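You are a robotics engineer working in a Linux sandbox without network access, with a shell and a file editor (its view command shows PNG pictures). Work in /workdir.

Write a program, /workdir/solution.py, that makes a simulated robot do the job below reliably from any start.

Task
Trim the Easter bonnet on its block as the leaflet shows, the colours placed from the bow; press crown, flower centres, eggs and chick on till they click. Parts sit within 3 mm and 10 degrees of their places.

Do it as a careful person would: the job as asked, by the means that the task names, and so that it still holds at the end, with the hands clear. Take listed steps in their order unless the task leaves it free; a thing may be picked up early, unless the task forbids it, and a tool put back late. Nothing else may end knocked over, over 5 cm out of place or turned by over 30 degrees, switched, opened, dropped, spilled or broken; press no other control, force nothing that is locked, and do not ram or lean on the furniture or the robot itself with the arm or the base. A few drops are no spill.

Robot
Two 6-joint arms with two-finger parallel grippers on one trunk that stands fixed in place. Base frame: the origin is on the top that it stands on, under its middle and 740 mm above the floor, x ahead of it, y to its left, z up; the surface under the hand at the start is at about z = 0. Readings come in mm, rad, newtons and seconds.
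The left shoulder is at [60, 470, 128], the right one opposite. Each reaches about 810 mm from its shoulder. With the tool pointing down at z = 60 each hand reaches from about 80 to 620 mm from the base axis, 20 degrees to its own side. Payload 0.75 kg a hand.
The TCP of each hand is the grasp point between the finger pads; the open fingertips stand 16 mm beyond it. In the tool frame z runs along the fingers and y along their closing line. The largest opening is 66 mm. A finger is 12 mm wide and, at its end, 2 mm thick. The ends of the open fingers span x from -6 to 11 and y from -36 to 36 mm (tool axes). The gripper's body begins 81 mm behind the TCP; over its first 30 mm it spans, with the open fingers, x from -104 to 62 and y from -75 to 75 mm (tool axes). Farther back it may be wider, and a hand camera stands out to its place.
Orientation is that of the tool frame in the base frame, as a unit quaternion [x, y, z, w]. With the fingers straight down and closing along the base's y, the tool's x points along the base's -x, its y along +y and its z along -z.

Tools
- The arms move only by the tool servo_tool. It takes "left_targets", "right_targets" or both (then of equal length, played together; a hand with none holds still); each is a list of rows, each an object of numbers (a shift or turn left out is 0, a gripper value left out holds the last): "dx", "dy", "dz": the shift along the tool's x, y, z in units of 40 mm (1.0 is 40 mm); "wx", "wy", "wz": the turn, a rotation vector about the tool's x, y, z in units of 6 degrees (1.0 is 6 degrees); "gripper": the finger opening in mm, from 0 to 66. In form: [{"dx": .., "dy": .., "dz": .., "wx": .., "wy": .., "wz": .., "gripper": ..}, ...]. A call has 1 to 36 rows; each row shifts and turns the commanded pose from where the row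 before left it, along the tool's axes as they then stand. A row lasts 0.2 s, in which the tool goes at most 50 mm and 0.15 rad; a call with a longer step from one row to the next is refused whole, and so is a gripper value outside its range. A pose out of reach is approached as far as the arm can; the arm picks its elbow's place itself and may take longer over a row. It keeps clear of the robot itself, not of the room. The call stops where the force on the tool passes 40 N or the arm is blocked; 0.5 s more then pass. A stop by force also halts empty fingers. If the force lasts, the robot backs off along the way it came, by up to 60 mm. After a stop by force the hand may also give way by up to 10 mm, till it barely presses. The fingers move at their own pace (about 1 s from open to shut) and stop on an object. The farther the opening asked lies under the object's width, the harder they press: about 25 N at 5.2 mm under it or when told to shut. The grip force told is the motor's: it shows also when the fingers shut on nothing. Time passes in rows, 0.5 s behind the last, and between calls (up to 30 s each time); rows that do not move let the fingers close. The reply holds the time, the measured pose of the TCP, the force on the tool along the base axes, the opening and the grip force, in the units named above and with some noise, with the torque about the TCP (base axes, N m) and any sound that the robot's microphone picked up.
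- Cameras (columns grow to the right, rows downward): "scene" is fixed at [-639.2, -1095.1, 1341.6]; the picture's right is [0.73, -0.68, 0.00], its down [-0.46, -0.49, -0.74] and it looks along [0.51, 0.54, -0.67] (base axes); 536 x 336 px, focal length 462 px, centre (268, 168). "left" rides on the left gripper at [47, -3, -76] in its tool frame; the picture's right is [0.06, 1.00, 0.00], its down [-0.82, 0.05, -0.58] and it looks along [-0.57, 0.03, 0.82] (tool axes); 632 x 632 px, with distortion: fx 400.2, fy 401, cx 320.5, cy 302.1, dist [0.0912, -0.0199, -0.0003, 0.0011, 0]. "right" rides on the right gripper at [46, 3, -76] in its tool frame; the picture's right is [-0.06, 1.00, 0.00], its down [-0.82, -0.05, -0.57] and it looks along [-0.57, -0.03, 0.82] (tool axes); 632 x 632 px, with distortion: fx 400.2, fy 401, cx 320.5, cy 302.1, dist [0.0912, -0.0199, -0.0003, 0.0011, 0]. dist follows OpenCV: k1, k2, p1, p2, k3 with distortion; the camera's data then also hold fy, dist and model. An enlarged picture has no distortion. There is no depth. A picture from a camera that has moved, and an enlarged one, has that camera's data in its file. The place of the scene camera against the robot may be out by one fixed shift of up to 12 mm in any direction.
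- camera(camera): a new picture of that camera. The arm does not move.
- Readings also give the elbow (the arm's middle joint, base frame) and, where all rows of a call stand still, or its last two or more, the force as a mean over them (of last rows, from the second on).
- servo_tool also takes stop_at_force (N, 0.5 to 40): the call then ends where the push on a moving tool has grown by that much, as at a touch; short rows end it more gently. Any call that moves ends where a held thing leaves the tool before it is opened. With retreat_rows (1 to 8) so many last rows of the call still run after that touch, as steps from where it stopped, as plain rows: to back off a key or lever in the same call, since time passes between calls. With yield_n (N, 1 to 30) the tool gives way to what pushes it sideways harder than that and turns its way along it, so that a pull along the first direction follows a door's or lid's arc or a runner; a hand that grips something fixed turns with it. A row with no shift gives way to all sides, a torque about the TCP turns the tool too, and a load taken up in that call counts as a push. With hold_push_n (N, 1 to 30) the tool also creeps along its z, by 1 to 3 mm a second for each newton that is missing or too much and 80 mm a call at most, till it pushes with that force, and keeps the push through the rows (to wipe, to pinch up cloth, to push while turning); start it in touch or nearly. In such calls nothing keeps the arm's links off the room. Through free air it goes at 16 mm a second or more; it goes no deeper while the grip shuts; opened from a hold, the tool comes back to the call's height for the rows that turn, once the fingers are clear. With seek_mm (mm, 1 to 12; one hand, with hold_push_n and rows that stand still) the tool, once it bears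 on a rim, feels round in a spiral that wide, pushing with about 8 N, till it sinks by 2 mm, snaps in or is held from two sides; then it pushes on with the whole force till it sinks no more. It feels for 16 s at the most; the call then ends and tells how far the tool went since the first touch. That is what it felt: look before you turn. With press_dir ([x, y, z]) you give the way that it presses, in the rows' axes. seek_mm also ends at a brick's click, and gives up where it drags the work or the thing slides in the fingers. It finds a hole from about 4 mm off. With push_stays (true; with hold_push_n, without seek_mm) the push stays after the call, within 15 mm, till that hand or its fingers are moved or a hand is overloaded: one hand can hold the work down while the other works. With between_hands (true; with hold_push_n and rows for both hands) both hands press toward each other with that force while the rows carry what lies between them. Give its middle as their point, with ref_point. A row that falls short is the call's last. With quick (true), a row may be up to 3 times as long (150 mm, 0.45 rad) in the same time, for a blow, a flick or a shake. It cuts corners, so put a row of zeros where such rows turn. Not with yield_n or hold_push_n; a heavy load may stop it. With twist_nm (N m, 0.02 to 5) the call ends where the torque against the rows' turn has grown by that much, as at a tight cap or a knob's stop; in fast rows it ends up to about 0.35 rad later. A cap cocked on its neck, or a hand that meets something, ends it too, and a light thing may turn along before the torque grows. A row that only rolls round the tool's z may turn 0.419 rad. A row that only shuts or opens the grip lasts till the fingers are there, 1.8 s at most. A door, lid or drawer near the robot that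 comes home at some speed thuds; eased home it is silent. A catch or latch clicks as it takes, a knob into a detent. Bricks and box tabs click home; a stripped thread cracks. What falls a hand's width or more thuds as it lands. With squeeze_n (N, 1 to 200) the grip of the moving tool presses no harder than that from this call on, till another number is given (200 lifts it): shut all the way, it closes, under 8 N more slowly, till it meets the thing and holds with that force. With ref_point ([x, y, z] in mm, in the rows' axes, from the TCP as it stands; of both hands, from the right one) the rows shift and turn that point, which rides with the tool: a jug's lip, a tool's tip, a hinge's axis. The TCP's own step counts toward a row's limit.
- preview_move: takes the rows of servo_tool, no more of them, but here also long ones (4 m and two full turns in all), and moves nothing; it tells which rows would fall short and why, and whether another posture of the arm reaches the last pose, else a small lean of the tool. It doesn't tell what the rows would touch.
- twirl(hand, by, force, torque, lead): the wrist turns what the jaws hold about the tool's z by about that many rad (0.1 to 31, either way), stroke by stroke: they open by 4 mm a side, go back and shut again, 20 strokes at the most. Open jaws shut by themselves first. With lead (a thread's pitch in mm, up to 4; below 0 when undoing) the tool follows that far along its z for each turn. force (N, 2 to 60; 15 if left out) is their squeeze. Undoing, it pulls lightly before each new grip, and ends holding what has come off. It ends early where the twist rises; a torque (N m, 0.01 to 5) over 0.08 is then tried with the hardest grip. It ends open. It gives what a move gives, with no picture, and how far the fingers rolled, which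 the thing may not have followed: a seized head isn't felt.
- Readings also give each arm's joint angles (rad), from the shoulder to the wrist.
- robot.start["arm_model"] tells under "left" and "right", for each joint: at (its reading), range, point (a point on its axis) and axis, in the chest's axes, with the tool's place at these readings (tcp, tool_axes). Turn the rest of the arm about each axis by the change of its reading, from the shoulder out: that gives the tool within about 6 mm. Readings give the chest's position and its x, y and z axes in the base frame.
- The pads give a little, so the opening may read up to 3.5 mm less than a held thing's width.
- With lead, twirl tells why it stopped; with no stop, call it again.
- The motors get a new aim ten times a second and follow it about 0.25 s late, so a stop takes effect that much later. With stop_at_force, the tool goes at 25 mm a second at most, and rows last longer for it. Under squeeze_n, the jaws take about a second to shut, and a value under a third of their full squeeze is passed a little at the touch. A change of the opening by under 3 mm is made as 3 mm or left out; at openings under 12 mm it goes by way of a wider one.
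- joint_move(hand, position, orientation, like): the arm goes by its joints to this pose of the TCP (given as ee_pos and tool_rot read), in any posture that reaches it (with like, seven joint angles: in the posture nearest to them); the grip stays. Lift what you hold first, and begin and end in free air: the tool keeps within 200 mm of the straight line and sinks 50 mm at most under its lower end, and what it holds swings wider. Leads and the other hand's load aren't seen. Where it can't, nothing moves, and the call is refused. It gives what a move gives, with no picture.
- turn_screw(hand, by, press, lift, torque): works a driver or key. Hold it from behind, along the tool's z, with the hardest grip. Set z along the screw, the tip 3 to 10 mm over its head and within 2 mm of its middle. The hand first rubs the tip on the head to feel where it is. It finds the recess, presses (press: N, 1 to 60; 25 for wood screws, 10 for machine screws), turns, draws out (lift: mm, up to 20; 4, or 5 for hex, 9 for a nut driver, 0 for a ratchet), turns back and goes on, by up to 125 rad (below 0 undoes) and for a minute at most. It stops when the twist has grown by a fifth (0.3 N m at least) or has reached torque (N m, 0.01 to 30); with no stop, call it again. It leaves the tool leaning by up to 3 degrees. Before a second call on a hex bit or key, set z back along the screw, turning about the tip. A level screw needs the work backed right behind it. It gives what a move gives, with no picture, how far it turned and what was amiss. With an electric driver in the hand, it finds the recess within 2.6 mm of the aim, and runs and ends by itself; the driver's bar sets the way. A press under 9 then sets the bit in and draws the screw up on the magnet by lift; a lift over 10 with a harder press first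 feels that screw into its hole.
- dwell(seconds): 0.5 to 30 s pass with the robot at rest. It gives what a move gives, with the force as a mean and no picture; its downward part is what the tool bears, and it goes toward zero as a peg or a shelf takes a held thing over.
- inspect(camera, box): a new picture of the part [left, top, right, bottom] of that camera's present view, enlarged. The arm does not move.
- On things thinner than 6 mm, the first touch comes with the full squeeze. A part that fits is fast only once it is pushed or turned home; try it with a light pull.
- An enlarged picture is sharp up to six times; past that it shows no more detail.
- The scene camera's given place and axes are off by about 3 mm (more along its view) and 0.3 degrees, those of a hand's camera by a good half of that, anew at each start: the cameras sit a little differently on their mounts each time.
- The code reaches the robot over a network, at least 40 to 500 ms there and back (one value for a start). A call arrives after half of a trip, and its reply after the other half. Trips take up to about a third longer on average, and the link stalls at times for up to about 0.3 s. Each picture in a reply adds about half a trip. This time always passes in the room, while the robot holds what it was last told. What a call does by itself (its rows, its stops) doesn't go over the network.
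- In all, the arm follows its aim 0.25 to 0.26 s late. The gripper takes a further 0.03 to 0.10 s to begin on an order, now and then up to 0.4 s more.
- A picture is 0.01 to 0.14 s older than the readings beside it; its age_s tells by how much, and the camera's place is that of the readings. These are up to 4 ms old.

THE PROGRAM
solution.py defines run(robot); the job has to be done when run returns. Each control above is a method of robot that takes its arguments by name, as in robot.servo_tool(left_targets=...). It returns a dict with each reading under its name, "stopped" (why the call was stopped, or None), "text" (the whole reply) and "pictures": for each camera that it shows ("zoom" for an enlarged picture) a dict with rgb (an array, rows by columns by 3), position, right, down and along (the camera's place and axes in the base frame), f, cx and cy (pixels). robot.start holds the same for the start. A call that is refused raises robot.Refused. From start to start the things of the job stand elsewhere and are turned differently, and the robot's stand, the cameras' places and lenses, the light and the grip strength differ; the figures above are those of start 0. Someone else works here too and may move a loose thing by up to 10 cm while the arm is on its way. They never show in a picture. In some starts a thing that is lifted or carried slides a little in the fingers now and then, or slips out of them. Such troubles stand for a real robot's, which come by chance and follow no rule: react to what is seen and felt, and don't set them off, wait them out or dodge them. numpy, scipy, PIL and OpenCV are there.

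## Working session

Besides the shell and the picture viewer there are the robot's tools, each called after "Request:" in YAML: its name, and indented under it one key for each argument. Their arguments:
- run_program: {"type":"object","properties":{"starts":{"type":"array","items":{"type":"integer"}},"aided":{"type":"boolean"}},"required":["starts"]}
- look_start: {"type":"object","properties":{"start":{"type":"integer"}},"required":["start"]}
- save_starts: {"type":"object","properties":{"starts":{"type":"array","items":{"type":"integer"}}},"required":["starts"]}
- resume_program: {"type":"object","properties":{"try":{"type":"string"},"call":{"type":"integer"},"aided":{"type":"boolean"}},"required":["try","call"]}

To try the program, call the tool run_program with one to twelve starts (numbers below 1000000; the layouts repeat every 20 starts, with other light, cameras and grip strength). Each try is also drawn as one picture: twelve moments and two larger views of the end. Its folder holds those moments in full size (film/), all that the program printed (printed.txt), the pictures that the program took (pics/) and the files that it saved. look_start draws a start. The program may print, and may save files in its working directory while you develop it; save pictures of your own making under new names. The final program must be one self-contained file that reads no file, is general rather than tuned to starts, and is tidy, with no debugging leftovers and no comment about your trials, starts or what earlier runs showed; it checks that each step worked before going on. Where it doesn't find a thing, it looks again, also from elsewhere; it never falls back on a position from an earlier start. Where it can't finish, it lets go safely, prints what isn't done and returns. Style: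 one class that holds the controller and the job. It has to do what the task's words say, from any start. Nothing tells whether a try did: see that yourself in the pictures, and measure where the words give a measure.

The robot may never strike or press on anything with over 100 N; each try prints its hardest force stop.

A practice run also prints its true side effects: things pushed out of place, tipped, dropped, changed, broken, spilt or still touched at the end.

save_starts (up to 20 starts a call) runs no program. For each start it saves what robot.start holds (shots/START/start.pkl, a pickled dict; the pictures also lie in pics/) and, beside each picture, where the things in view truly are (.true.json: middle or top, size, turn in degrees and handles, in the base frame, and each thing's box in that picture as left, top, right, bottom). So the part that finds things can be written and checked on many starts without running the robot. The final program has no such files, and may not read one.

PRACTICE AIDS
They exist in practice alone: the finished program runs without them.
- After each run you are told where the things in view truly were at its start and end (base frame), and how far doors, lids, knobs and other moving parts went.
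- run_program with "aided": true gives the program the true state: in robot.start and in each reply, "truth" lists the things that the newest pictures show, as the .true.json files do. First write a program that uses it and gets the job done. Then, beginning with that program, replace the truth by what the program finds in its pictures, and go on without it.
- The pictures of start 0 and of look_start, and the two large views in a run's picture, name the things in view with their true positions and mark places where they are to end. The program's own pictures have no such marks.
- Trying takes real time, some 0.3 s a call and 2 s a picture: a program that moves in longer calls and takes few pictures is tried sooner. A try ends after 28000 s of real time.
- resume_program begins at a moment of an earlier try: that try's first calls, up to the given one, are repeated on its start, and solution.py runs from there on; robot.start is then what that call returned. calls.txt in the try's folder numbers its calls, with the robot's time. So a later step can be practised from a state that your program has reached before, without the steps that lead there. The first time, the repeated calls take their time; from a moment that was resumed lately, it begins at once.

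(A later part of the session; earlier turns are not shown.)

```bash
cd /workdir && cat src/50_job.py
```

```text
# ---------------------------------------------------------------- the job

# The leaflet's steps: the part, and the angle of its pin counter-clockwise from the bow (None: in the middle).
STEMS, PEGS = (80, 200, 320), (20, 140, 260)
STEPS = [(("brim", "straw"), None), (("crown", "straw"), None), (("band", "lilac"), None),
         *((("leaf", "green"), angle) for angle in STEMS),
         *((("large", colour), angle) for colour, angle in zip(("pink", "lilac", "purple"), STEMS)),
         *((("small", colour), angle) for colour, angle in zip(("purple", "white", "pink"), STEMS)),
         *((("centre", "gold"), angle) for angle in STEMS),
         *((("egg", colour), angle) for colour, angle in zip(("blue", "orange", "lime"), PEGS)),
         (("nest", "brown"), None), (("chick", "gold"), None)]
# For each part: the height of its seat over the brim's underside, that of the tip it slips over, and its turn from the bow.
SEATS = {"brim": (0, 27.5, 0), "crown": (DECK, 27.5, 0), "band": (DECK, DECK + CROWN_TOP, 0),
         "leaf": (3.3, STEM_TOP, 30), "large": (6.4, STEM_TOP, 0), "small": (9.3, STEM_TOP, 30),
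         "centre": (11.7, STEM_TOP, 0), "egg": (DECK, PEG_TOP, 0),
         "nest": (38.3, DECK + CROWN_PIN_TOP, 0), "chick": (41, DECK + CROWN_PIN_TOP, 0)}
# The parts that click home: the point where fingertips can press them, and how far apart the fingers are for that.
CLICKING = {"crown": (UP * CROWN_TOP, 28), "centre": (UP * 24, 0), "egg": (UP * 33.9, 0), "chick": (HEAD + UP * 9.4, 0)}
PATIENCE = 45    # actions that one step may take
MISHAPS = (RuntimeError, ValueError, cv2.error)
BRIM_SLACK = [5, 5, 1, 0.006, 0.006, 0.1]
# Places to look from: bearing and distance from the shoulder, height, and the tool's lean, roll and sideways lean.
HOME = (10, 300, 300, 0, 0, 0)
LOOKOUTS = [(10, 300, 310, -8, 0, 0), (35, 290, 310, -8, 0, 0), (60, 300, 300, -10, 30, 10), (85, 330, 290, -5, -30, -10),
            (85, 460, 230, 0, 60, 0), (65, 480, 220, 0, -70, 20), (50, 420, 260, -5, -110, 0), (45, 380, 250, -10, 70, -25),
            (20, 350, 280, -5, 120, 0), (10, 330, 300, 0, 90, 0), (10, 400, 260, -5, 60, 0), (40, 460, 260, 25, 0, 0)]
RUN_IN = 11.
ROW_UNITS = np.repeat([40, 6 * DEG], 3)
SAG = np.array([0, -2.65, -2.5, -12, -12, 0]) / 1000     # how far each joint's aim has to lead it for each N m of weight,
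STICK = np.array([4.8, 2.5, 7.2, 1.8, 1.8, 4]) / 1000       # how far to overcome its friction,
DRAG = np.array([0, 1.3, 0, 0, 0, 0]) / 1000            # and how much that grows with the weight


def lookout(hand, bearing, distance, height, lean, roll, side):
    """Joint angles for a place to look from; the left arm's are mirrored."""
    bearing, roll, side = np.array([bearing, roll, side]) * DEG * (-1 if hand == "left" else 1)
    rot = spin(2, bearing) @ spin(0, side) @ downward(0, lean * DEG) @ spin(2, roll)
    return joints(hand, pose(SHOULDER[hand] * [1, 1, 0] + spin(2, bearing) @ [distance, 0, height], rot))


def seat_of(step, brim):
    (kind, _), angle = step
    height, _, twist = SEATS[kind]
    place = spin(2, (angle or 0) * DEG) @ [ORBIT * (angle is not None), 0, height]
    return brim @ standing(place, twist * DEG)


class Milliner:
    """Drives both arms and trims the bonnet."""

    def __init__(self, robot):
        self.robot = robot
        self.q, self.command, self.opening, self.given_mounts, self.tables = {}, {}, {}, {}, {}
        self.errors = {hand: np.zeros(len(ERROR_SPREAD)) for hand in HANDS}
        self.things, self.failed, self.heights, self.field = [], [], None, None
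        self.hand, self.held, self.clicked = "left", None, False
        self.read(robot.start)
        for hand in HANDS:
            self.given_mounts[hand] = inv(links(hand, self.q[hand])[0]) @ given_frame(robot.start["pictures"][hand])
        self.mounts = dict(self.given_mounts)

    def note(self, *words):
        pass

    def show(self, *words):
        pass

    # ------------------------------------------------------------ moving

    def listen(self, reply):
        self.clicked |= any(word in str(reply.get("heard")) for word in ("snap", "click"))

    def read(self, reply):
        self.reply = reply
        self.listen(reply)
        for hand in HANDS:
            rot = Rotation.from_quat(reply[hand + "_tool_rot"]).as_matrix()
            self.q[hand] = joints(hand, pose(reply[hand + "_ee_pos"], rot))
            self.opening[hand] = reply[hand + "_grip_width"]

    def tool(self):
        return true_tool(self.hand, self.q[self.hand], self.errors[self.hand])

    def solve(self, tools, hand=None):
        return true_joints(hand or self.hand, tools, self.errors[hand or self.hand])

    def near(self, tool):
        """Joint angles for that pose, with the tool leaning outward as much as it takes to reach it."""
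        axis = np.cross(tool[:3, 3] - SHOULDER[self.hand], UP)
        q = self.solve(np.array([nudged(tool, np.r_[0, 0, 0, axis / norm(axis) * lean * DEG]) for lean in range(0, 30, 3)]))
        return q[np.argmax(np.minimum(leeway(q), 0.04))]

    def play(self, aims, opening=None, may_stop=False, **options):
        """Send the working arm's aim through these poses, one a row. False if it was stopped, where that may be."""
        hand, ends, aims = self.hand, [self.command[self.hand], *aims], []
        for start, end in zip(ends, ends[1:]):
            step = gap(end, start)
            aims += [*between(start, end, 2 + int(max(norm(step[:3]) / 45, norm(step[3:]) / 0.14)))[1:]]
        for first in range(0, len(aims), 36):
            rows, command = [], self.command[hand]
            for tool in aims[first:first + 36]:
                step = gap(inv(command) @ tool, pose())
                step = np.r_[step[:3].round(1), step[3:].round(3)]
                command = command @ nudged(pose(), step)
                rows.append(dict(zip(("dx", "dy", "dz", "wx", "wy", "wz"), (step / ROW_UNITS).tolist())))
            if opening is not None:
                rows[0]["gripper"] = float(np.clip(opening, 0, WIDEST))
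            self.read(self.robot.servo_tool(**{hand + "_targets": rows}, **options))
            self.command[hand] = links(hand, self.q[hand])[0] if self.reply["stopped"] else command
            if self.reply["stopped"] and not may_stop:
                raise RuntimeError(self.reply["stopped"])
            if self.reply["stopped"]:
                return False
        return True

    def follow(self, path, pace, opening=None, **options):
        """Move along a joint path at that many mm a row, leading the soft joints by what weight and friction take."""
        if leeway(path).min() < -0.1:
            raise RuntimeError("the way is out of reach")
        walked = np.r_[0, np.cumsum(strides(self.hand, path))]
        ease = 0.3 * (walked[-1] > 2 * pace)
        count = int(np.ceil(walked[-1] / pace * (1 + ease)))
        shares = np.arange(1, count + 1) / count
        shares = shares - ease * np.sin(2 * np.pi * shares) / (2 * np.pi)
        rows = np.array([np.interp(shares * walked[-1], walked, joint) for joint in path.T]).T
        ways = np.clip(np.diff(rows, axis=0, prepend=path[:1]) * count / 0.001, -1, 1)
        rows, ways = np.vstack([rows, rows[-1], rows[-1], rows[-1]]), np.vstack([ways, ways[-1], ways[-1], np.zeros(6)])
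        weight = gravity(self.hand, rows)
        return self.play(links(self.hand, rows + SAG * weight + ways * (STICK + DRAG * np.abs(weight)))[0], opening, **options)

    def glide(self, tool, pace=10., opening=None, **options):
        """Move the TCP straight to that pose."""
        return self.follow(self.solve(between(self.tool(), tool)), pace, opening, **options)

    def shift(self, steps, **options):
        """Shift the aim by these steps, one a row, without turning it; the joints then trail it steadily."""
        return self.play(shifted(self.command[self.hand], np.cumsum(steps, 0)), **options)

    def sink(self, depth, pace=2.5, **options):
        count = int(np.ceil(abs(depth) / pace))
        return self.shift([-UP * depth / count] * count, **options)

    def lower(self, tool, beyond=0.):
        """Sink to the height of that pose or till something is in the way. How much is left to go."""
        left = self.tool()[2, 3] - tool[2, 3]
        for limit in (np.inf, 3, 3, 3):
            depth = min(left + beyond, limit)
            if depth < 0.8:
                break
            self.sink(depth)
            before, left = left, self.tool()[2, 3] - tool[2, 3]
            if before - left < 0.25 * depth:
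                break
        return left

    def relax(self):
        self.glide(self.tool())

    def settle(self, tool, point=FINGERTIP, tolerance=0.5):
        """Come down to that pose from above, and again with a better aim till that point of the tool is in its place."""
        self.glide(shifted(tool, UP * RUN_IN))
        q, arm = self.q[self.hand], (tool[:3, 3] - SHOULDER[self.hand]) * [1, 1, 0]
        trail = gap(*links(self.hand, q + np.outer([1, 0], STICK * [0, 1, 1, 0, -1, 0]))[0])[:3]
        self.shift([(trail - UP * RUN_IN) / 5] * 5)
        for attempt in range(7):
            off = (carry(tool, point[None]) - carry(self.tool(), point[None]))[0]
            if norm(off * [1, 1, 0.25]) < tolerance * (1 + attempt / 10):
                break
            swing = np.cross(UP, arm)
            swing *= STICK[0] * np.clip(swing @ off / norm(arm) / 0.4, -1, 1)
            self.shift([UP * RUN_IN + 0.8 * off + swing, 0 * UP, 0 * UP, -swing, *np.outer([0.3, 0.25, 0.2, 0.15, 0.1], -UP * RUN_IN)])
        self.note("settled", attempt, off)

    def rise(self, height, pace=8.):
        self.follow(np.array([self.near(shifted(self.tool(), UP * lift)) for lift in np.linspace(0, height, 6)]), pace)

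    def set_fingers(self, opening, rows=1, **options):
        return self.play(self.command[self.hand][None].repeat(rows, 0), opening, True, **options)

    def grip(self, width=None):
        """Shut the fingers hard, or with just the force that pinches a soft part to that width."""
        for force in (1, 1.5, 2, 2.5, 3, 4, 5) if width else [200]:
            self.set_fingers(0, 6 if width else 2, squeeze_n=force)
            if width and self.opening[self.hand] <= width:
                break

    def room(self, *ignored, hollow=False):
        """All that is in the way but these things; the space under the bonnet's brim counts as free only if hollow."""
        posts = [np.zeros((0, 5))]
        for thing in self.things:
            if thing.known != LOST and all(thing is not other for other in (*ignored, self.held)):
                posts.append(posts_of(thing))
                if hollow and thing.step and thing.kind == "brim":
                    posts[-1][0, 3:] = BLOCK_TOP + 3, BLOCK_TOP - 9
        return SimpleNamespace(field=self.field, posts=np.vstack(posts))

    def headroom(self, path, opening=0.):
        """How far the hand and what it holds stay off all things, at each of these joint angles."""
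        balls = hand_balls(max(opening, self.opening[self.hand]))
        if self.held:
            points = carry(self.held.hold, part_points(self.held.kind))
            balls = np.vstack([balls, np.c_[points, np.zeros(len(points))]])
        return leeway_in(self.room(), true_tool(self.hand, path, self.errors[self.hand]), balls)

    def route(self, goal, opening):
        """The best joint path to these joint angles that clears the room: lifted and drawn in as far as it needs to be."""
        hand = self.hand
        ends = np.array([self.q[hand], goal])
        tools, best = true_tool(hand, ends, self.errors[hand]), (np.inf, None)
        inward = (SHOULDER[hand] - tools[:, :3, 3]) * [1, 1, 0]
        for level, pull in ((level, pull) for level in (0, 60, 85, 110, 140, 180, 240) for pull in (0, 0.1, 0.25)):
            lifted = shifted(tools, np.maximum(level - tools[:, 2, 3:], 0) * UP + pull * inward)
            corners = np.vstack([ends[0], self.solve(lifted) if level or pull else ends, ends[1]])
            if leeway(corners[1:3]).min() < min(0, leeway(ends).min()) - 0.01:
                continue
            path = np.vstack([np.linspace(a, b, n, endpoint=False) for a, b, n in zip(corners, corners[1:], (8, 50, 8))] + [goal])
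            free, steps = self.headroom(path, opening), strides(hand, path)
            walked = np.r_[0, np.cumsum(steps)]
            wanted = np.minimum(14, np.minimum(free[0] + 0.3 * walked, free[-1] + 0.3 * (walked[-1] - walked)))
            cost = walked[-1] + 40 * max(0, np.max(wanted - free)) ** 2
            best = min(best, (cost, path), key=lambda pair: pair[0])
        self.note("route", round(best[0]), round(strides(hand, best[1]).sum()))
        return best[1]

    def travel(self, goal, opening=None):
        """Go to these joint angles, clear of all things."""
        if leeway(goal) < -0.05:
            raise RuntimeError("the place is out of reach")
        self.follow(self.route(goal, opening or 0), 20 if self.held else 26, opening)

    def use(self, hand):
        """Let this hand do the work, with the other one out of its way."""
        if hand != self.hand:
            self.travel(lookout(self.hand, *HOME))
            self.hand = hand

    # ------------------------------------------------------------ looking

    def picture(self):
        reply = self.robot.camera(camera=self.hand)
        self.listen(reply)
        return reply["pictures"][self.hand]

    def view_of(self, hand, picture):
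        view = make_view(picture, self.tables[hand])
        view.hand, view.q = hand, joints(hand, view.frame @ inv(self.given_mounts[hand]))
        return view

    def place_view(self, view):
        view.tool = true_tool(view.hand, view.q, self.errors[view.hand])
        view.frame = view.tool @ self.mounts[view.hand]
        hide(view, fingers(self.opening[view.hand], (0, 20, 40, 60, 85)), view.tool)
        return view

    def look(self):
        return self.place_view(self.view_of(self.hand, self.picture()))

    def start_up(self):
        for self.hand in HANDS[::-1]:
            q = lookout(self.hand, *HOME)
            tool = links(self.hand, q)[0]
            like = np.insert(q * ([-1, 1, 1, -1, 1, -1] if self.hand == "left" else 1), 2, 0)
            self.read(self.robot.joint_move(hand=self.hand, position=tool[:3, 3].tolist(), like=like.tolist(),
                                            orientation=Rotation.from_matrix(tool[:3, :3]).as_quat().tolist()))
            self.command[self.hand] = tool

    def survey(self):
        """Look the table over with both hands; from that, learn the arms' errors, the things' places and the room."""
        views = []
        for self.hand in HANDS:
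            pictures = []
            for place in [*LOOKOUTS, HOME]:
                self.follow(np.linspace(self.q[self.hand], lookout(self.hand, *place), 20), 26)
                pictures += [self.picture()] if place != HOME else []
            self.tables[self.hand] = table_colour(pictures)
            own = [self.view_of(self.hand, picture) for picture in pictures]
            self.mounts[self.hand] = mount_by_fingers(own, self.mounts[self.hand], WIDEST)
            views += [self.place_view(view) for view in own]
        plain = [sort for sort in COUNT if sort[0] not in ROLLING]
        for doubt, sorts in ((1., [sort for sort in plain if sort[0] in ("block", "brim", "large", "leaf")]), (0.2, plain)):
            sightings = [found for view in views for found in spot(view, sorts, doubt)]
            sure = [found for found in sightings if found.quality > 0.6 and found.bare > 0.4 and found.shown > 0.45]
            self.errors = calibrate(sure, self.mounts, self.errors)[0]
            local = [inv(found.view.frame) @ found.frame for found in sightings]
            views = [self.place_view(view) for view in views]
            for found, frame in zip(sightings, local):
                found.frame = found.view.frame @ frame
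        sightings += [found for view in views for found in spot(view, [sort for sort in COUNT if sort[0] in ROLLING])]
        self.things = gather(sightings, views)
        self.heights = chart_room(views, [thing for thing in self.things if thing.known != LOST])
        self.field = distance_field(self.heights)

    def the(self, kind):
        return next(thing for thing in self.things if thing.kind == kind)

    def without(self, view, things):
        """The picture with these things blotted out."""
        view = SimpleNamespace(**{**vars(view), "label": view.label.copy()})
        for thing in things:
            hide(view, SHAPES[thing.kind], view.tool @ thing.hold if thing is self.held else thing.frame, 4)
        return view
```

```bash
cd /workdir && cat src/55_look.py src/60_plan.py
```

```text
    def isolate(self, view, thing, placed=True):
        """The picture without the things that could be taken for this one by their colour, nor what it lies under."""
        view = self.without(view, [other for other in self.things if other is not thing and other.known != LOST
                                   and other.kind != "brim" and is_colour(LABEL[other.sort[1]], thing.sort[1])])
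        if placed and thing.kind != "block" and middle(thing.kind, thing.frame)[2] < 30:
            hide(view, RIM if self.the("brim").step else BLOCK_FACE, shifted(self.the("block").frame, UP * (BLOCK_TOP - 2)))
        return view

    def look_at(self, place, distance, earlier=(), wish=None, ignored=()):
        """A clear picture of the place from that far: along other lines than the earlier views, or along the wished one."""
        room, hollow, options = self.room(), self.room(*ignored, hollow=True), []
        leans, rolls = np.meshgrid(np.arange(-30, 46, 15) * DEG, np.arange(-150, 151, 25) * DEG)
        for hand in HANDS:
            rot = downward(heading(place - SHOULDER[hand]), leans.ravel()) @ spin(2, rolls.ravel())
            sight = rot @ unit(np.array([-0.4, 0, 1]))
            tools = pose(place - sight * distance - rot @ self.mounts[hand][:3, 3], rot)
            q = self.solve(tools, hand)
            rays = place - sight[:, None, None] * np.arange(12, 100, 8)[:, None, None]
            blocked = np.clip((10 - clearance(hollow, rays)) / 8, 0, 1)
            cost = norm((q - self.q[hand]) * [1.5, 1.5, 1, 0.5, 0.5, 0.35]) + 3 * (hand != self.hand) + 1.5 * blocked.sum(1)
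            cost += 0.2 / np.maximum(leeway(q), 0.01) + 6 * np.maximum(sight[:, 2] + 0.8, 0)
            cost += sum(10 * np.maximum(0.7 - norm(sight - unit(place - view.frame[:3, 3])), 0) for view in earlier)
            cost += 0 if wish is None else 10 * norm(sight - unit(wish))
            able = (leeway(q) > 0.08) & (leeway_in(room, tools, hand_balls(WIDEST)) > 12)
            options += [(cost[k], hand, q[k]) for k in np.flatnonzero(able)]
        if not options and distance < 300:
            return self.look_at(place, distance + 50, earlier, wish, ignored)
        if options:
            _, hand, q = min(options, key=lambda option: option[0])
            self.use(hand)
            self.travel(q, WIDEST)
        return self.look()

    def refit(self, thing):
        """Find the resting thing anew from here, about as it was. False if it isn't seen so."""
        view, form, colour = self.isolate(self.look(), thing), SHAPES[thing.kind], thing.sort[1]
        starts = [thing.frame, search(view, form, colour, [thing.frame], 8)[1][0]]
        fits = [fit([view], form, colour, start, [4, 4, 1.2, 0.02, 0.02, 0.05], (12, 6, 4, 2.5, 2)) for start in starts]
        best = max((judge([view], thing.sort, found) for found in fits), key=lambda found: found.quality)
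        self.note("refit", thing.kind, best.share, best.filled, gap(best.frame, thing.frame) * [1, 1, 1, 57, 57, 57], best.shown, round(tilt(best.frame) / DEG))
        self.show(view, (thing.kind, best.frame))
        if best.quality < max(0.25, 0.5 - 0.1 * len(self.failed)) or thing.kind == "centre" and not self.failed and belied(view, best.frame):
            return False
        thing.frame = best.frame
        return True

    def borne(self, thing, frame):
        """Whether the part can rest in that pose: it is not in the air or in the table, nor a picture on a leaflet."""
        place, low = middle(thing.kind, frame), levels(thing.kind, frame).min()
        fall = min(low, clearance(self.room(thing), np.r_[place[:2], low][None]))
        return low > -12 and fall < 15 and self.heights[cell_of(place + [23, 0, 0])] <= CLUTTER_HEIGHT

    def inspect(self, thing, least=0.35):
        """Look at the thing from two sides, to learn just how it lies. False if it isn't there."""
        form, place, views = SHAPES[thing.kind], middle(thing.kind, thing.frame), []
        for _ in range(2):
            view = self.look_at(place, 135 + 1.4 * form.radius, views, ignored=[thing])
            views.append(self.isolate(view, thing))
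        found = examine(views, thing.sort, np.r_[place[:2], max(levels(thing.kind, thing.frame).min(), 0)], 28, tumbled=True)
        if found:
            self.note("inspect", thing.sort, found.share, found.filled, found.quality, middle(thing.kind, found.frame), round(tilt(found.frame) / DEG), levels(thing.kind, found.frame).min())
            for view in views:
                self.show(view, (thing.kind, found.frame))
        if not found or found.quality < least or not self.borne(thing, found.frame):
            return False
        thing.frame, thing.known = found.frame, SURE
        if thing.kind == "chick" and tilt(thing.frame) < 0.4:
            self.face(thing, views)
        return True

    def face(self, chick, views):
        """Learn which way the standing chick looks, from a picture of its face."""
        for _ in range(4):
            view, frame = max(views, key=lambda view: toward_beak(view, chick.frame)[1]), chick.frame
            for slack in (0.01, 0.01, 0.06):
                frame, clearness = toward_beak(view, frame)
                frame = fit([view], SHAPES["chick"], "gold", frame, [3, 3, 0.7, slack, slack, 0.001], (6, 4, 2.5, 2)).frame
            chick.frame, head = frame, carry(frame, HEAD[None])[0]
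            self.note("face", len(views), clearness, heading(chick.frame[:3, 0]) / DEG, tilt(frame) / DEG)
            self.show(view, ("chick", chick.frame))
            if clearness > 0.35 and unit(view.frame[:3, 3] - head) @ frame[:3, 0] > 0.2:
                break
            earlier, wish = ([], -UP - 0.7 * frame[:3, 0]) if clearness > 0.2 else (views, None)
            views.append(self.look_at(head, 140, earlier, wish, [chick]))

    def sweep(self, place):
        """Pictures of the table round the place, then under the bonnet's brim, then all over."""
        views, block = [], self.the("block").frame[:3, 3]
        for _ in range(3):
            views.append(self.look_at(place, 290, views))
            yield views[-1]
        for way in circle(1, 0, 5):
            yield self.look_at(block + 85 * way + 20 * UP, 220, wish=-way - UP)
        for hand in sorted(HANDS, key=lambda hand: hand != self.hand):
            for where in LOOKOUTS:
                self.use(hand)
                self.travel(lookout(hand, *where), WIDEST)
                yield self.look()

    def locate(self, thing):
        """Make sure of how the thing lies; if it isn't where it was, search for it."""
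        if thing.known != LOST and self.inspect(thing):
            return
        thing.known, tried = LOST, []
        sorts = [sort for sort in COUNT if sort[1] == thing.sort[1]]
        for view in self.sweep(np.r_[thing.frame[:2, 3], 20]):
            sightings = spot(self.isolate(view, thing, False), sorts, 0, True, self.the("block").frame[:3, 3])
            self.note("sweep", thing.sort, *[(found.sort[0], round(found.quality, 2), middle(found.sort[0], found.frame).round(), round(tilt(found.frame) / DEG)) for found in sightings])
            self.show(view, *[(found.sort[0], found.frame) for found in sightings])
            for found in sorted(sightings, key=lambda found: -found.quality):
                before = sum(clash(found, other) for other in tried)
                if found.sort == thing.sort and self.borne(thing, found.frame) and before < 3:
                    thing.frame = found.frame
                    if self.inspect(thing, 0.32 - 0.07 * before):
                        return self.unmap(thing)
                    tried.append(found)
        raise RuntimeError(f"the {thing.sort[1]} {thing.kind} is nowhere to be seen")

    def unmap(self, thing):
        """Take the thing off the map, if it was put down there as clutter."""
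        form, place = SHAPES[thing.kind], middle(thing.kind, thing.frame)
        if self.heights[cell_of(place)] == CLUTTER_HEIGHT:
            paint(self.heights, circle(form.radius + form.height, 0, at=place), levels(thing.kind, thing.frame).min(), np.minimum)
            self.field = distance_field(self.heights)

    def check_hold(self, view):
        """Find anew how the part sits in the fingers."""
        thing, local = self.held, SimpleNamespace(**{**vars(view), "frame": self.mounts[self.hand]})
        form, colour = SHAPES[thing.kind], thing.sort[1]
        if thing.kind in SOFT:
            form = squashed(form, thing.hold[1, :3], min(1, (self.opening[self.hand] + 1.7) / thing.width))

        def fitted(start, slack):
            return judge([local], thing.sort, fit([local], form, colour, start, slack, (12, 6, 4, 2.5, 2)), form)

        fits = [fitted(thing.hold, [2, 0.7, 1, 0.02, 0.08, 0.05])]
        if fits[0].quality < 0.8 * thing.hold_quality:
            pivot = pose(FINGERTIP - UP * 5)
            swung = pivot @ pose(rot=spin(1, np.arange(-70, 71, 10) * DEG)) @ inv(pivot) @ thing.hold
            scores, starts = map(np.concatenate, zip(*(search(local, form, colour, [start], 10) for start in swung)))
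            fits += [fitted(start, [4, 0.7, 4, 0.05, 0.15, 0.1]) for start in starts[np.argsort(-scores)[:4]]]
            self.note("searched")
        found = max(fits, key=lambda found: found.quality)
        self.note("hold", found.share, found.filled, gap(found.frame, thing.hold) * [1, 1, 1, 57, 57, 57], self.opening[self.hand])
        self.show(view, (form, view.tool @ found.frame))
        if self.opening[self.hand] < 0.4 * thing.width or found.filled < 0.5 or found.quality < 0.25:
            thing.known = ROUGH
            raise RuntimeError("the part isn't in the fingers as it was")
        thing.hold, thing.hold_quality = found.frame, found.quality

    def move_bonnet(self, frame):
        """Take that for the brim's pose, and so for that of the block and all that sits on it."""
        self.the("brim").frame = frame
        self.the("block").frame = pose(frame[:3, 3] * [1, 1, 0])
        for thing in self.things:
            if thing.step:
                thing.frame = self.seat(thing.step)

    def check_bonnet(self, views):
        """Find the brim on the block anew, near to where it was. False if the pictures don't show it there."""
        brim, held = self.the("brim"), [self.held] if self.held else []
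        on_top = [thing for thing in self.things if thing.step and thing is not brim]
        frame = standing([*brim.frame[:2, 3], BLOCK_TOP], heading(brim.frame[:3, 0]))
        masked = [self.without(view, on_top + held) for view in views]
        rim = fit(masked, RIM, "straw", frame, BRIM_SLACK, (16, 8, 4, 2))
        frame = standing([*rim.frame[:2, 3], BLOCK_TOP], heading(frame[:3, 0]) + brim_turn(masked, rim.frame))
        masked = [self.without(view, [thing for thing in on_top if thing.kind in ROLLING] + held) for view in views]
        found = fit(masked, CROWNED if self.the("crown").step else SHAPES["brim"], "straw", frame, BRIM_SLACK, (6, 3, 2, 2))
        self.note("bonnet", rim.share, rim.points, gap(found.frame, brim.frame) * [1, 1, 1, 57, 57, 57], found.frame[2, 3])
        self.show(views[-1], ("bonnet", found.frame), *([(self.held.kind, views[-1].tool @ self.held.hold)] if self.held else []))
        if rim.share > 0.4:
            self.move_bonnet(found.frame)
        return rim.share > 0.4

    def review(self):
        """Make sure of where the block stands, and of where the bow of the brim on it points."""
        block, brim, views = self.the("block"), self.the("brim"), []
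        if not brim.step:
            return self.locate(block)
        for _ in range(5):
            view = self.look_at(brim.frame[:3, 3], 270, views)
            views.append(view)
            level = standing([*brim.frame[:2, 3], BLOCK_TOP], heading(brim.frame[:3, 0]))
            starts = level, search(view, RIM, "straw", [level], 110)[1][0]
            rim = max((fit([view], RIM, "straw", start, BRIM_SLACK, (24, 12, 6, 3, 2)) for start in starts), key=lambda rim: rim.points)
            frame = toward_bow(view, rim.frame)
            self.note("review", rim.share, rim.points, frame is not None and gap(frame, brim.frame) * [1, 1, 1, 57, 57, 57])
            if frame is not None and rim.share > 0.3:
                self.move_bonnet(frame)
                if self.check_bonnet([view]):
                    block.known = SURE
                    return
        if not self.the("crown").step:
            brim.step, brim.known = None, LOST
        raise RuntimeError("the brim and its bow aren't to be seen on the block")

    def in_place(self, thing, step):
        """Whether the part is where the step wants it, or needs only to be pressed down."""
        off = gap(thing.frame, self.seat(step, thing.frame))
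        twisted = thing.kind in (*CUPS, "chick") and abs(off[5]) > min(5 + len(self.failed), 8) * DEG
        self.note("in_place", thing.kind, off * [1, 1, 1, 57, 57, 57])
        return (norm(off[:2]) < 4 and -4 < off[2] < (8 if thing.kind in CLICKING else 3)
                and tilt(thing.frame) < 8 * DEG and not twisted)

    def check_seat(self, thing, step):
        """Whether the part that was just let go is seen to sit in its place."""
        view, seat = self.look(), self.seat(step, thing.frame)
        if not self.check_bonnet([self.without(view, [thing])]):
            return False
        view = self.without(view, [self.the("crown")] * (thing.kind == "band"))
        found = fit([view], SHAPES[thing.kind], thing.sort[1], seat, [3, 3, 1.5, 0.05, 0.05, 0.2], (12, 6, 4, 2.5, 2))
        self.note("seat", thing.kind, judge([view], thing.sort, found).share, found.filled)
        self.show(view, (thing.kind, found.frame))
        thing.frame = found.frame
        return judge([view], thing.sort, found).quality > 0.45 and self.in_place(thing, step)

    def check_below(self, view, step):
        """Make sure that the part is still there on which this step's part is to lie."""
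        for thing in sorted(self.stack(step), key=lambda thing: thing.frame[2, 3])[-1:]:
            share = coloured(self.without(view, [self.held]), thing.sort, thing.frame)
            self.note("below", thing.sort, share)
            if share is not None and share < 0.15:
                thing.step, thing.known = None, LOST
                raise RuntimeError(f"the {thing.sort[1]} {thing.kind} is gone from its place")

    # ------------------------------------------------------------ planning

    def effort(self, hand, tools, openings, room):
        """What it costs the hand to work at these poses: near its limits, leaning, close to things or where it has failed."""
        cost, able = np.full(len(tools), np.inf), np.flatnonzero(lean_of(tools) < MAX_LEAN)
        openings = np.broadcast_to(openings, len(tools))[able]
        spare = np.minimum(*(leeway(self.solve(shifted(tools[able], UP * lift), hand)) for lift in (0, HOVER + 10)))
        for opening in np.unique(openings[spare > 0.04]):
            mine = (spare > 0.04) & (openings == opening)
            chosen = tools[able[mine]]
            free = leeway_in(room, chosen, hand_balls(opening))
            cost[able[mine]] = 0.4 / spare[mine] + 3 * lean_of(chosen) ** 2 + np.where(free > -4.5, 5 * np.exp(-free / 2), np.inf)
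        for tool in (tool for which, tool in self.failed if which == hand):
            cost += 5 * np.exp(-(norm(tools[:, :3, 3] - tool[:3, 3]) / 20) ** 2 - (angle_between(tools, tool) / 0.4) ** 2)
        return cost

    def room_for(self, thing, hollow=False):
        """All that is in the way of taking the part: not what lies in it, nor the flowers that it lies in."""
        return self.room(thing, *(other for other in self.things if rides(thing, other) or rides(other, thing)), hollow=hollow)

    def takings(self, thing, frame):
        """For each hand, the grips on the part in that pose, its width in them and their cost; of a held part, its hold."""
        if thing is self.held and frame is thing.frame:
            return {self.hand: ((frame @ inv(thing.hold))[None], np.array([thing.width]), np.zeros(1))}
        tools, widths = grips(thing.kind, frame)
        room, options = self.room_for(thing), {}
        lifts = np.array([0, 3, 6] if frame is thing.frame and tilt(frame) > 0.5 else [0])
        end_on = (np.abs((tools[:, :3, 2] - 0.47 * tools[:, :3, 0]) @ frame[:3, 2]) > 0.95) * (tilt(frame) > 1)
        for hand in HANDS:
            costs = np.array([self.effort(hand, shifted(tools, UP * lift), astride(widths), room) + lift ** 2 / 3 for lift in lifts])
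            cost = costs.min(0) + 2 * end_on + 0.3 * (hand != self.hand)
            options[hand] = shifted(tools, np.outer(lifts[costs.argmin(0)], UP)), widths, cost
        return options

    def best_move(self, thing, frame, goals, onward, room, seating=False):
        """The cheapest way to take the part from that pose and put it at one of the goals, each with its onward cost."""
        best = SimpleNamespace(cost=np.inf)
        for hand, (tools, widths, taking) in self.takings(thing, frame).items():
            able = np.flatnonzero(taking < best.cost)
            puts = goals[:, None] @ inv(frame) @ tools[able]
            cost = self.effort(hand, puts.reshape(-1, 4, 4), np.tile(astride(widths[able], 5), len(goals)), room)
            cost = cost.reshape(puts.shape[:2]) + taking[able] + np.reshape(onward, (-1, 1))
            cost += 0.1 * np.arccos(np.clip(np.sum(puts[..., :3, 1] * tools[able, :3, 1], -1), -1, 1))
            if seating:
                cost += np.where(lean_of(puts) < SEAT_LEAN + 0.1 * bool(self.held), 10 * lean_of(puts) ** 2, np.inf)
            if cost.size and cost.min() < best.cost:
                goal, k = np.unravel_index(cost.argmin(), cost.shape)
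                best = SimpleNamespace(cost=cost.min(), hand=hand, tool=tools[able[k]], width=widths[able[k]], goal=goals[goal],
                                       seating=seating)
        return best

    def free_spots(self, thing, count=7):
        """Open places on the table, away from the bonnet but near to it and to the part."""
        spots = np.array([[x, y, 0.] for x in range(110, 480, 15) for y in range(-330, 560, 15)])
        room, block = self.room(thing), self.the("block").frame[:3, 3]
        free = np.minimum(clearance(room, spots[:, None]), norm(spots - block) - 105)
        score = np.minimum(free, 75) - 0.07 * (norm(spots - block) + norm(spots - thing.frame[:3, 3]))
        chosen = []
        for k in np.argsort(-score):
            if free[k] >= min(SHAPES[thing.kind].radius + 12, free.max()) and all(norm(spots[k] - spot) > 90 for spot in chosen):
                chosen.append(spots[k])
        return np.array(chosen[:count])

    def stack(self, step):
        """The cups that are on this step's pin."""
        return [thing for thing in self.things if thing.step and thing.step[1] == step[1] and thing.kind in (*CUPS, "nest")]

    def seat(self, step, like=None):
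        """Where the step's part belongs; of the poses that are right, the one most like the given one."""
        brim = self.the("brim")
        frame = seat_of(step, brim.frame if brim.step else pose(self.the("block").frame[:3, 3] + UP * BLOCK_TOP))
        return frame if like is None else most_like(variants(step[0][0], frame), like)

    def plan(self, thing, step):
        """The part's next move: to its seat if it is due, else upright onto the table, else to lie better than it does."""
        kind, due = thing.kind, thing.sort == step[0]
        step = next(own for own in [step, *STEPS] if own[0] == thing.sort)
        seats, room, seat_room = variants(kind, self.seat(step)), self.room(thing), self.room(thing, *self.stack(step))
        moves = [self.best_move(thing, thing.frame, seats, 0, seat_room, True)] if due else []
        if moves and moves[0].cost < (np.inf if kind == "brim" else 12):
            return moves[0]
        spots, yaws = self.free_spots(thing), np.arange(24) * np.pi / 12
        onward = [6 + min(self.best_move(thing, standing(spot, 0), seats, 0, seat_room, True).cost, 25) for spot in spots]
        uprights = np.array([standing(spot, yaws) for spot in spots])
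        moves.append(self.best_move(thing, thing.frame, uprights.reshape(-1, 4, 4), np.repeat(onward, len(yaws)), room))
        if min(move.cost for move in moves) > 30 and tilt(thing.frame) > 0.5:
            for k in np.argsort(onward)[:3]:
                if kind in ROLLING:
                    goals = tipped(kind, thing.frame, LYING[kind], spots[k], yaws[::2])
                    later = [6 + self.best_move(thing, goal, uprights[k], onward[k], room).cost for goal in goals]
                else:
                    tips = np.linspace(0.4, tilt(thing.frame), 6)
                    goals = tipped(kind, thing.frame, tips, spots[k], yaws[::2, None]).reshape(-1, 4, 4)
                    later = np.tile(onward[k] + 10 + 12 * tips, 12)
                moves.append(self.best_move(thing, thing.frame, goals, later, room))
        self.note("plan", np.array([move.cost for move in moves]))
        return min(moves, key=lambda move: move.cost)

    def plan_nudge(self, thing):
        """The hand, and the two ends of a stroke of its shut fingers that pushes the part toward open ground."""
        form, place = SHAPES[thing.kind], middle(thing.kind, thing.frame)
        size, floor = max(form.radius, form.height / 2), max(levels(thing.kind, thing.frame).min(), 0)
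        full, solid, hollow = self.room(), self.room_for(thing), self.room_for(thing, True)
        rots = downward(np.arange(12)[:, None] * np.pi / 6, np.array([0, 25, 45]) * DEG).reshape(-1, 3, 3)
        options = []
        for way, (back, ahead) in product(circle(1, 0, 24), ((size + 7, 30), (size + 7, 60), (60, 60))):
            track = place + np.outer(np.linspace(10, ahead, 5), way)
            tight = max(0, min(form.radius, form.height / 2) - 3 - clearance(hollow, track))
            gain = min(clearance(solid, track[-1:]) - size, 25) - 5 * tight
            tips = np.r_[place[:2], floor + 6] + np.outer(np.linspace(-back, ahead - size, 6), way)
            tools = pose(tips[:, None] - rots @ FINGERTIP, rots)
            for hand in HANDS:
                costs = self.effort(hand, tools[1:].reshape(-1, 4, 4), 0, hollow).reshape(5, -1).max(0)
                costs += self.effort(hand, tools[0], 0, full)
                options.append((costs.min() - gain, hand, *tools[[0, -1], costs.argmin()]))
        cost, *stroke = min(options, key=lambda option: option[0])
        self.note("nudge", cost, place, stroke[0], gap(stroke[2], stroke[1])[:3], lean_of(stroke[1]) / DEG)
        if cost == np.inf:
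            raise RuntimeError(f"the {thing.sort[1]} {thing.kind} can't be reached")
        return stroke
```

```bash
cd /workdir && cat src/65_handle.py
```

```text
    # ------------------------------------------------------------ handling

    def pick(self, thing, move):
        """Look at the part from close by, take it and lift it. False if it wasn't as expected."""
        def grip_on_it():
            return most_like(grips(thing.kind, thing.frame)[0], move.tool)

        self.use(move.hand)
        tool, lift = move.tool, UP * (move.tool[2, 3] - grip_on_it()[2, 3])
        above = UP * (np.max(posts_of(thing)[:1 if thing.kind == "crown" else None, 3]) + 6 - carry(tool, FINGERTIP[None])[0, 2])
        self.travel(self.near(shifted(tool, UP * (110 if thing.kind == "brim" else HOVER))), astride(move.width))
        for stage in range(4):
            if not self.refit(thing):
                return False
            aimed, tool = tool, shifted(grip_on_it(), lift)
            if norm(gap(tool, move.tool)[:3]) > 12:
                return False
            if stage and norm(gap(tool, aimed)[:2]) < 1:
                break
            self.settle(shifted(tool, above), tolerance=0.7)
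        left = self.lower(tool)
        self.relax()
        if left > 3 + (len(self.failed) > 1) or not self.refit(thing):
            self.note("not down", left)
            return False
        self.grip(SOFT.get(thing.kind))
        self.note("gripped", thing.kind, left, self.opening[self.hand], self.reply[self.hand + "_finger_force"], gap(self.tool(), tool)[:3])
        if not (0.6 if thing.kind in SOFT else 0.85) * move.width - 2 < self.opening[self.hand] < move.width + 4:
            self.set_fingers(astride(move.width), 2)
            return False
        self.held, thing.hold, thing.hold_quality, thing.width = thing, inv(self.tool()) @ thing.frame, 0.7, move.width
        thing.hold[1, 3] -= middle(thing.kind, thing.hold)[1]
        self.rise(30)
        self.check_hold(self.look())
        return True

    def nudge(self, thing):
        """Push a part that can't be gripped where it lies."""
        hand, start, end = self.plan_nudge(thing)
        self.failed.append((hand, start))
        self.use(hand)
        self.travel(self.near(shifted(start, UP * HOVER)))
        self.grip()
        self.settle(shifted(start, UP * 25), tolerance=1.5)
        thing.known = ROUGH
        if self.lower(start) < 5:
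            thing.frame = shifted(thing.frame, 0.5 * gap(end, start)[:3])
            self.glide(end, 4, may_stop=True)
            self.glide(start, 8)
        self.rise(HOVER)

    def let_go(self, height=HOVER):
        """Open the fingers a little and draw them off upward."""
        self.relax()
        thing, self.held = self.held, None
        thing.frame, thing.known = self.tool() @ thing.hold, ROUGH
        self.set_fingers(max(self.opening[self.hand] + 4.5, thing.width + 3.5), 2)
        self.rise(height, 7)

    def put(self, goal):
        """Set the held part down on the table."""
        thing = self.held
        self.travel(self.near(shifted(goal, UP * 25) @ inv(thing.hold)))
        if thing.known == SURE:
            self.check_hold(self.look())
        tool = goal @ inv(thing.hold)
        if lean_of(tool) > MAX_LEAN + 0.1:
            return
        self.settle(shifted(tool, UP * 8), tolerance=5)
        left = self.lower(tool, 1.)
        self.note("put", left, gap(self.tool() @ thing.hold, goal) * [1, 1, 1, 57, 57, 57])
        steady = thing.known == SURE and left < 3 and tilt(goal) < 0.01 and thing.kind != "chick"
        self.let_go(35)
        if steady:
            thing.frame, thing.known = standing([*thing.frame[:2, 3], 0], heading(thing.frame[:3, 0])), SURE

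    def set_down(self):
        """Lay the held part on the table, however it sits in the fingers."""
        thing, spots = self.held, self.free_spots(self.held)
        tools = pose(spots + UP * 60, downward(heading(spots - SHOULDER[self.hand])))
        tool = tools[np.argmin(self.effort(self.hand, tools, WIDEST, self.room()))]
        fall = min(levels(thing.kind, tool @ thing.hold).min(), carry(tool, FINGERTIP[None])[0, 2] - 3)
        self.put(shifted(tool @ thing.hold, -UP * fall))

    def sighting(self, tool, point):
        """The tool's pose, shifted sideways so that its camera sees the point past what it holds."""
        camera, ray = (tool @ self.mounts[self.hand])[:3, 3], tool[:3, 2] - 0.1 * tool[:3, 0]
        return shifted(tool, point - camera - ray * (point[2] - camera[2]) / ray[2])

    def slip_on(self, step, goal):
        """Bring the held part over its pin or post and lower it to its seat. False if it doesn't get there."""
        thing, (height, tip, _) = self.held, SEATS[self.held.kind]
        on_brim, clear, views = thing.kind != "brim", tip - height, []
        misses = sum(norm((tool @ thing.hold - goal)[:3, 3]) < 8 for _, tool in self.failed)
        aside = spin(2, 2.4 * misses)[:, 0] * np.clip(misses - 1, 0, 1.5)

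        def seat(lift):
            return shifted(self.seat(step, goal), UP * lift + aside * (lift > 0))

        def over(lift):
            return seat(lift) @ inv(thing.hold)

        for stage in range(2):
            if stage:
                self.travel(self.near(over(clear + 20)))
                self.glide(over(clear + 10))
            else:
                outlooks = np.array([self.near(self.sighting(over(clear + lift), seat(clear)[:3, 3]) if on_brim else over(clear + lift))
                                     for lift in range(23, 100, 8)])
                self.travel(outlooks[np.argmax(np.minimum(self.headroom(outlooks), 12))])
            views.append(self.look())
            self.check_hold(views[-1])
            if on_brim and not self.check_bonnet(views) and stage:
                self.the("block").known = ROUGH
                return False
            if lean_of(over(0)) > SEAT_LEAN + 0.15:
                return False
        self.check_below(views[0], step)
        self.settle(over(clear + 5), thing.hold[:3, 3])
        self.lower(over(clear - 8))
        self.check_hold(self.look())
        off = gap(self.tool() @ thing.hold, seat(clear - 8))
        self.note("entered", off * [1, 1, 1, 57, 57, 57], self.reply[self.hand + "_force"])
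        if off[2] < 4 and norm(off[3:5]) < 0.15:
            left = self.lower(over(0), 1.5) if thing.kind != "chick" else 0
            self.note("lowered", left, gap(self.tool(), over(0)) * [1, 1, 1, 57, 57, 57], self.reply[self.hand + "_force"])
            if left < 7 or self.clicked:
                return True
        self.rise(over(clear + 15)[2, 3] - self.tool()[2, 3], 5)
        if not on_brim:
            self.the("block").known = ROUGH
        return False

    def press(self):
        """Push down, harder and harder, till there is a click."""
        start = self.tool()
        for _ in range(12):
            if self.clicked or self.reply[self.hand + "_force"][2] > 32 or start[2, 3] - self.tool()[2, 3] > 10:
                break
            if not self.sink(3, may_stop=True):
                break
            self.note("press", gap(self.tool(), start)[:3], self.reply[self.hand + "_force"])

    def tap(self, thing, step):
        """Press the part on its pin home with the fingertips. True if it clicked."""
        point, opening = CLICKING[thing.kind]
        rots = downward(np.arange(24)[:, None] * np.pi / 12, LEANS[[0, 1, 3]]).reshape(-1, 3, 3)

        def tools():
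            return pose(carry(thing.frame, point[None]) - rots @ FINGERTIP, rots)

        room = self.room(thing, *self.stack(step))
        costs = [self.effort(hand, tools(), opening, room) + 10 * lean_of(tools()) ** 2 + (hand != self.hand) for hand in HANDS]
        side, k = np.unravel_index(np.argmin(costs), np.shape(costs))
        self.failed.append((HANDS[side], tools()[k]))
        self.use(HANDS[side])
        self.travel(self.near(shifted(tools()[k], UP * HOVER)))
        self.clicked = False
        self.refit(thing)
        self.set_fingers(opening, 2, squeeze_n=200)
        self.settle(shifted(tools()[k], UP * 5), tolerance=0.7)
        self.lower(tools()[k], 1.)
        self.press()
        self.relax()
        self.rise(35)
        return self.clicked

    # ------------------------------------------------------------ the steps

    def undone(self):
        return [step for step in STEPS if all(thing.step != step for thing in self.things)]

    def tick_off(self, thing, step):
        thing.frame, thing.step, thing.known, self.failed = self.seat(step, thing.frame), step, SURE, []
        if thing.kind == "brim":
            self.the("block").known = ROUGH
        self.note("DONE", step)

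    def next_part(self, step):
        """The part to deal with next: one astray on the bonnet or under its brim, else the step's own or what lies in that."""
        block = self.the("block").frame[:3, 3]
        loose = [thing for thing in self.things if not thing.step and thing.kind != "block"]
        own = [thing for thing in loose if thing.sort == step[0]]
        urgent = [thing for thing in own if thing.known == LOST]
        urgent += [thing for thing in loose if thing.known != LOST and thing.kind != "brim"
                   and norm((middle(thing.kind, thing.frame) - block)[:2]) < 95 + SHAPES[thing.kind].radius]
        thing = urgent[0] if urgent else own[0] if len(own) == 1 else min(own, key=lambda thing: self.plan(thing, step).cost)
        return next((other for other in loose if LOST not in (thing.known, other.known) and rides(other, thing)), thing)

    def fetch(self, step):
        """With empty hands, do what the step calls for next: look for its part, press it home, free it or pick it up."""
        thing = self.next_part(step)
        if thing.known != SURE:
            self.locate(thing)
        elif thing.sort == step[0] and self.in_place(thing, step):
            if thing.kind in CLICKING and not any(self.tap(thing, step) for _ in range(3)):
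                print(f"The {thing.sort[1]} {thing.kind} was pressed hard, but no click was heard.")
            self.tick_off(thing, step)
        else:
            move, place = self.plan(thing, step), middle(thing.kind, thing.frame)
            misses = sum(norm(tool[:3, 3] - place) < 45 for _, tool in self.failed)
            self.note("move", step, thing.sort, move.cost, *([move.hand, move.seating, lean_of(move.tool) / DEG, tilt(move.goal) / DEG] if move.cost < np.inf else []), place, tilt(thing.frame) / DEG)
            if move.cost > 90 or misses % 5 == 4:
                return self.nudge(thing)
            self.failed.append((move.hand, move.tool))
            if self.pick(thing, move):
                self.failed.pop()
            else:
                thing.known = ROUGH
                self.rise(35)

    def deliver(self, step):
        """Seat the held part, or put it down where it can be taken better."""
        thing, self.clicked = self.held, False
        move = self.plan(thing, step) if thing.known == SURE == self.the("block").known else None
        if move is None or move.cost == np.inf:
            self.set_down()
        elif not move.seating:
            self.put(move.goal)
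        elif not self.slip_on(step, move.goal):
            self.failed.append((self.hand, move.goal @ inv(thing.hold)))
        else:
            if thing.kind in CLICKING and thing.kind != "chick" and not self.clicked:
                self.grip()
                self.press()
            self.let_go()
            if self.clicked if thing.kind in CLICKING else thing.kind == "brim" or self.check_seat(thing, step):
                self.tick_off(thing, step)

    def recover(self):
        """After a mishap, feel whether the part is still in the fingers, and draw the hand up."""
        thing = self.held
        if thing:
            self.set_fingers(0, 8)
            if self.opening[self.hand] < 0.4 * thing.width:
                self.held, thing.frame, thing.known = None, self.tool() @ thing.hold, LOST
                self.set_fingers(astride(thing.width, 4), 2)
        self.rise(30)
        if self.held and thing.known == SURE:
            self.check_hold(self.look())

    def trim(self):
        """Work through the steps, till all are done or one of them has had all its tries."""
        spent, shaken = Counter(), False
        while (steps := self.undone()) and spent[steps[0]] < PATIENCE:
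            spent[steps[0]] += 1
            try:
                if shaken:
                    shaken = False
                    self.recover()
                elif self.held:
                    self.deliver(steps[0])
                elif self.the("block").known != SURE:
                    self.review()
                else:
                    self.fetch(steps[0])
            except MISHAPS + (self.robot.Refused,) as mishap:
                self.note("MISHAP", mishap, self.held and self.held.sort, self.tool()[:3, 3])
                spent[steps[0]] += 4
                shaken = True

    def work(self):
        """The whole job; at its end the hands are empty and clear."""
        try:
            self.start_up()
            self.survey()
            self.trim()
            if self.held:
                self.set_down()
            self.travel(lookout(self.hand, *HOME), WIDEST)
        except MISHAPS + (self.robot.Refused,) as mishap:
            print("Stopped:", mishap)
        for (kind, colour), _ in self.undone():
            print(f"Not done: the {colour} {kind} isn't in its place.")


def run(robot):
    Milliner(robot).work()
```

```bash
cd /workdir && grep -n "DONE\|MISHAP\|END\|TEXT" runs/050_start0/printed.txt | sed 's/  */ /g' | cut -c1-230 | head -40
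```

```text
51:[115 303s l] DONE (('brim', 'straw'), None)
70: [151] TEXT ['heard: snap'] ['heard']
72:[154 382s l] DONE (('crown', 'straw'), None)
93:[193 466s l] DONE (('band', 'lilac'), None)
114:[225 538s r] DONE (('leaf', 'green'), 80)
126: [243] TEXT ['stopped in row 23 (right hand): the held thing left the tool; the commanded pose is now the measured one'] []
127:[243 578s r] MISHAP stopped in row 23 (right hand): the held thing left the tool; the commanded pose is now the measured one ('leaf', 'green') [302.95 -47.13 127.98] @ play:1133 < follow:1151 < travel:1251 < slip_on:1781 < del
136: [266] TEXT ['stopped in row 6 (right hand): the held thing left the tool; the commanded pose is now the measured one'] []
140:[268 638s r] MISHAP the part isn't in the fingers as it was ('leaf', 'green') [319.15 -60.33 112.29] @ check_hold:1473 < pick:1705 < fetch:1877 < trim:1927
149: [292] TEXT ['stopped in row 5 (right hand): the held thing left the tool; the commanded pose is now the measured one'] []
155:[294 705s r] MISHAP the part isn't in the fingers as it was ('leaf', 'green') [333.62 -58.18 110.81] @ check_hold:1473 < pick:1705 < fetch:1877 < trim:1927
164: [317] TEXT ['stopped in row 4 (right hand): the held thing left the tool; the commanded pose is now the measured one'] []
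168:[319 760s r] MISHAP the part isn't in the fingers as it was ('leaf', 'green') [343.57 -44.17 109.75] @ check_hold:1473 < pick:1705 < fetch:1877 < trim:1927
177: [345] TEXT ['stopped in row 4 (right hand): the held thing left the tool; the commanded pose is now the measured one'] []
181:[347 843s r] MISHAP the part isn't in the fingers as it was ('leaf', 'green') [339.35 -27.25 112.43] @ check_hold:1473 < pick:1705 < fetch:1877 < trim:1927
190: [372] TEXT ['stopped in row 6 (right hand): the held thing left the tool; the commanded pose is now the measured one'] []
216: [434] TEXT ['stopped in row 8 (left hand): the held thing left the tool; the commanded pose is now the measured one'] []
217:[434 1044s l] MISHAP stopped in row 8 (left hand): the held thing left the tool; the commanded pose is now the measured one ('leaf', 'green') [327.57 -34. 72.44] @ play:1133 < shift:1159 < sink:1163 < lower:1172 < slip_on:1796
237: END undone 16 mishaps 6 437 calls 1052 s sim 1261 s real 105 s cpu
```

```bash
cd /workdir && for s in 4 18 15; do echo == $s; grep "DONE\|MISHAP" runs/050_start$s/printed.txt | sed "s/  */ /g; s/[()',]//g; s/DONE//" | cut -c1-100 | tr '\n' ';'; echo; done
```

```text
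== 4
[93 265s l]  brim straw None;[127 327s l]  crown straw None;[162 401s l]  band lilac None;[196 474s r]  leaf green 80;[256 616s l]  leaf green 200;[293 706s r]  leaf green 320;[325 769s r]  large pink 80;[360 846s l]  large lilac 200;[399 937s r]  large purple 320;[449 1058s r]  small purple 80;[484 1134s r]  small white 200;[520 1212s r]  small pink 320;[580 1408s r]  centre gold 80;[676 1681s l]  centre gold 200;[859 2187s l]  centre gold 320;[1041 2650s r]  egg blue 20;[1136 2878s r]  egg orange 140;[1235 3107s l]  egg lime 260;[1267 3167s l]  nest brown None;[1385 3453s l]  chick gold None;
== 18
[82 255s l]  brim straw None;[121 355s l]  crown straw None;[151 433s l]  band lilac None;[181 503s l]  leaf green 80;[215 592s l]  leaf green 200;[273 745s l]  leaf green 320;[304 824s l]  large pink 80;[358 968s l]  large lilac 200;[387 1036s l]  large purple 320;[418 1109s l]  small purple 80;[449 1183s l]  small white 200;[482 1261s l]  small pink 320;[537 1452s l]  centre gold 80;[603 1686s l]  centre gold 200;[704 1993s l]  centre gold 320;[805 2270s l]  egg blue 20;[920 2614s l]  egg orange 140;[1005 2870s l]  egg lime 260;[1035 2939s l]  nest brown None;[1161 3302s l]  chick gold None;
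== 15
[110 322s l]  brim straw None;[152 392s l]  crown straw None;[185 455s l]  band lilac None;[223 518s l]  leaf green 80;[275 609s r]  leaf green 200;[355 782s l]  leaf green 320;[419 930s r]  large pink 80;[487 1048s r]  large lilac 200;[543 1157s l]  large purple 320;[628 1333s l]  small purple 80;[722 1522s r]  small white 200;[787 1646s l]  small pink 320;[851 1805s l]  centre gold 80;[952 2065s r]  centre gold 200;[1076 2376s l]  centre gold 320;[1195 2646s l]  egg blue 20;[1293 2857s r]  egg orange 140;[1403 3096s l]  egg lime 260;[1433 3148s l]  nest brown None;
```

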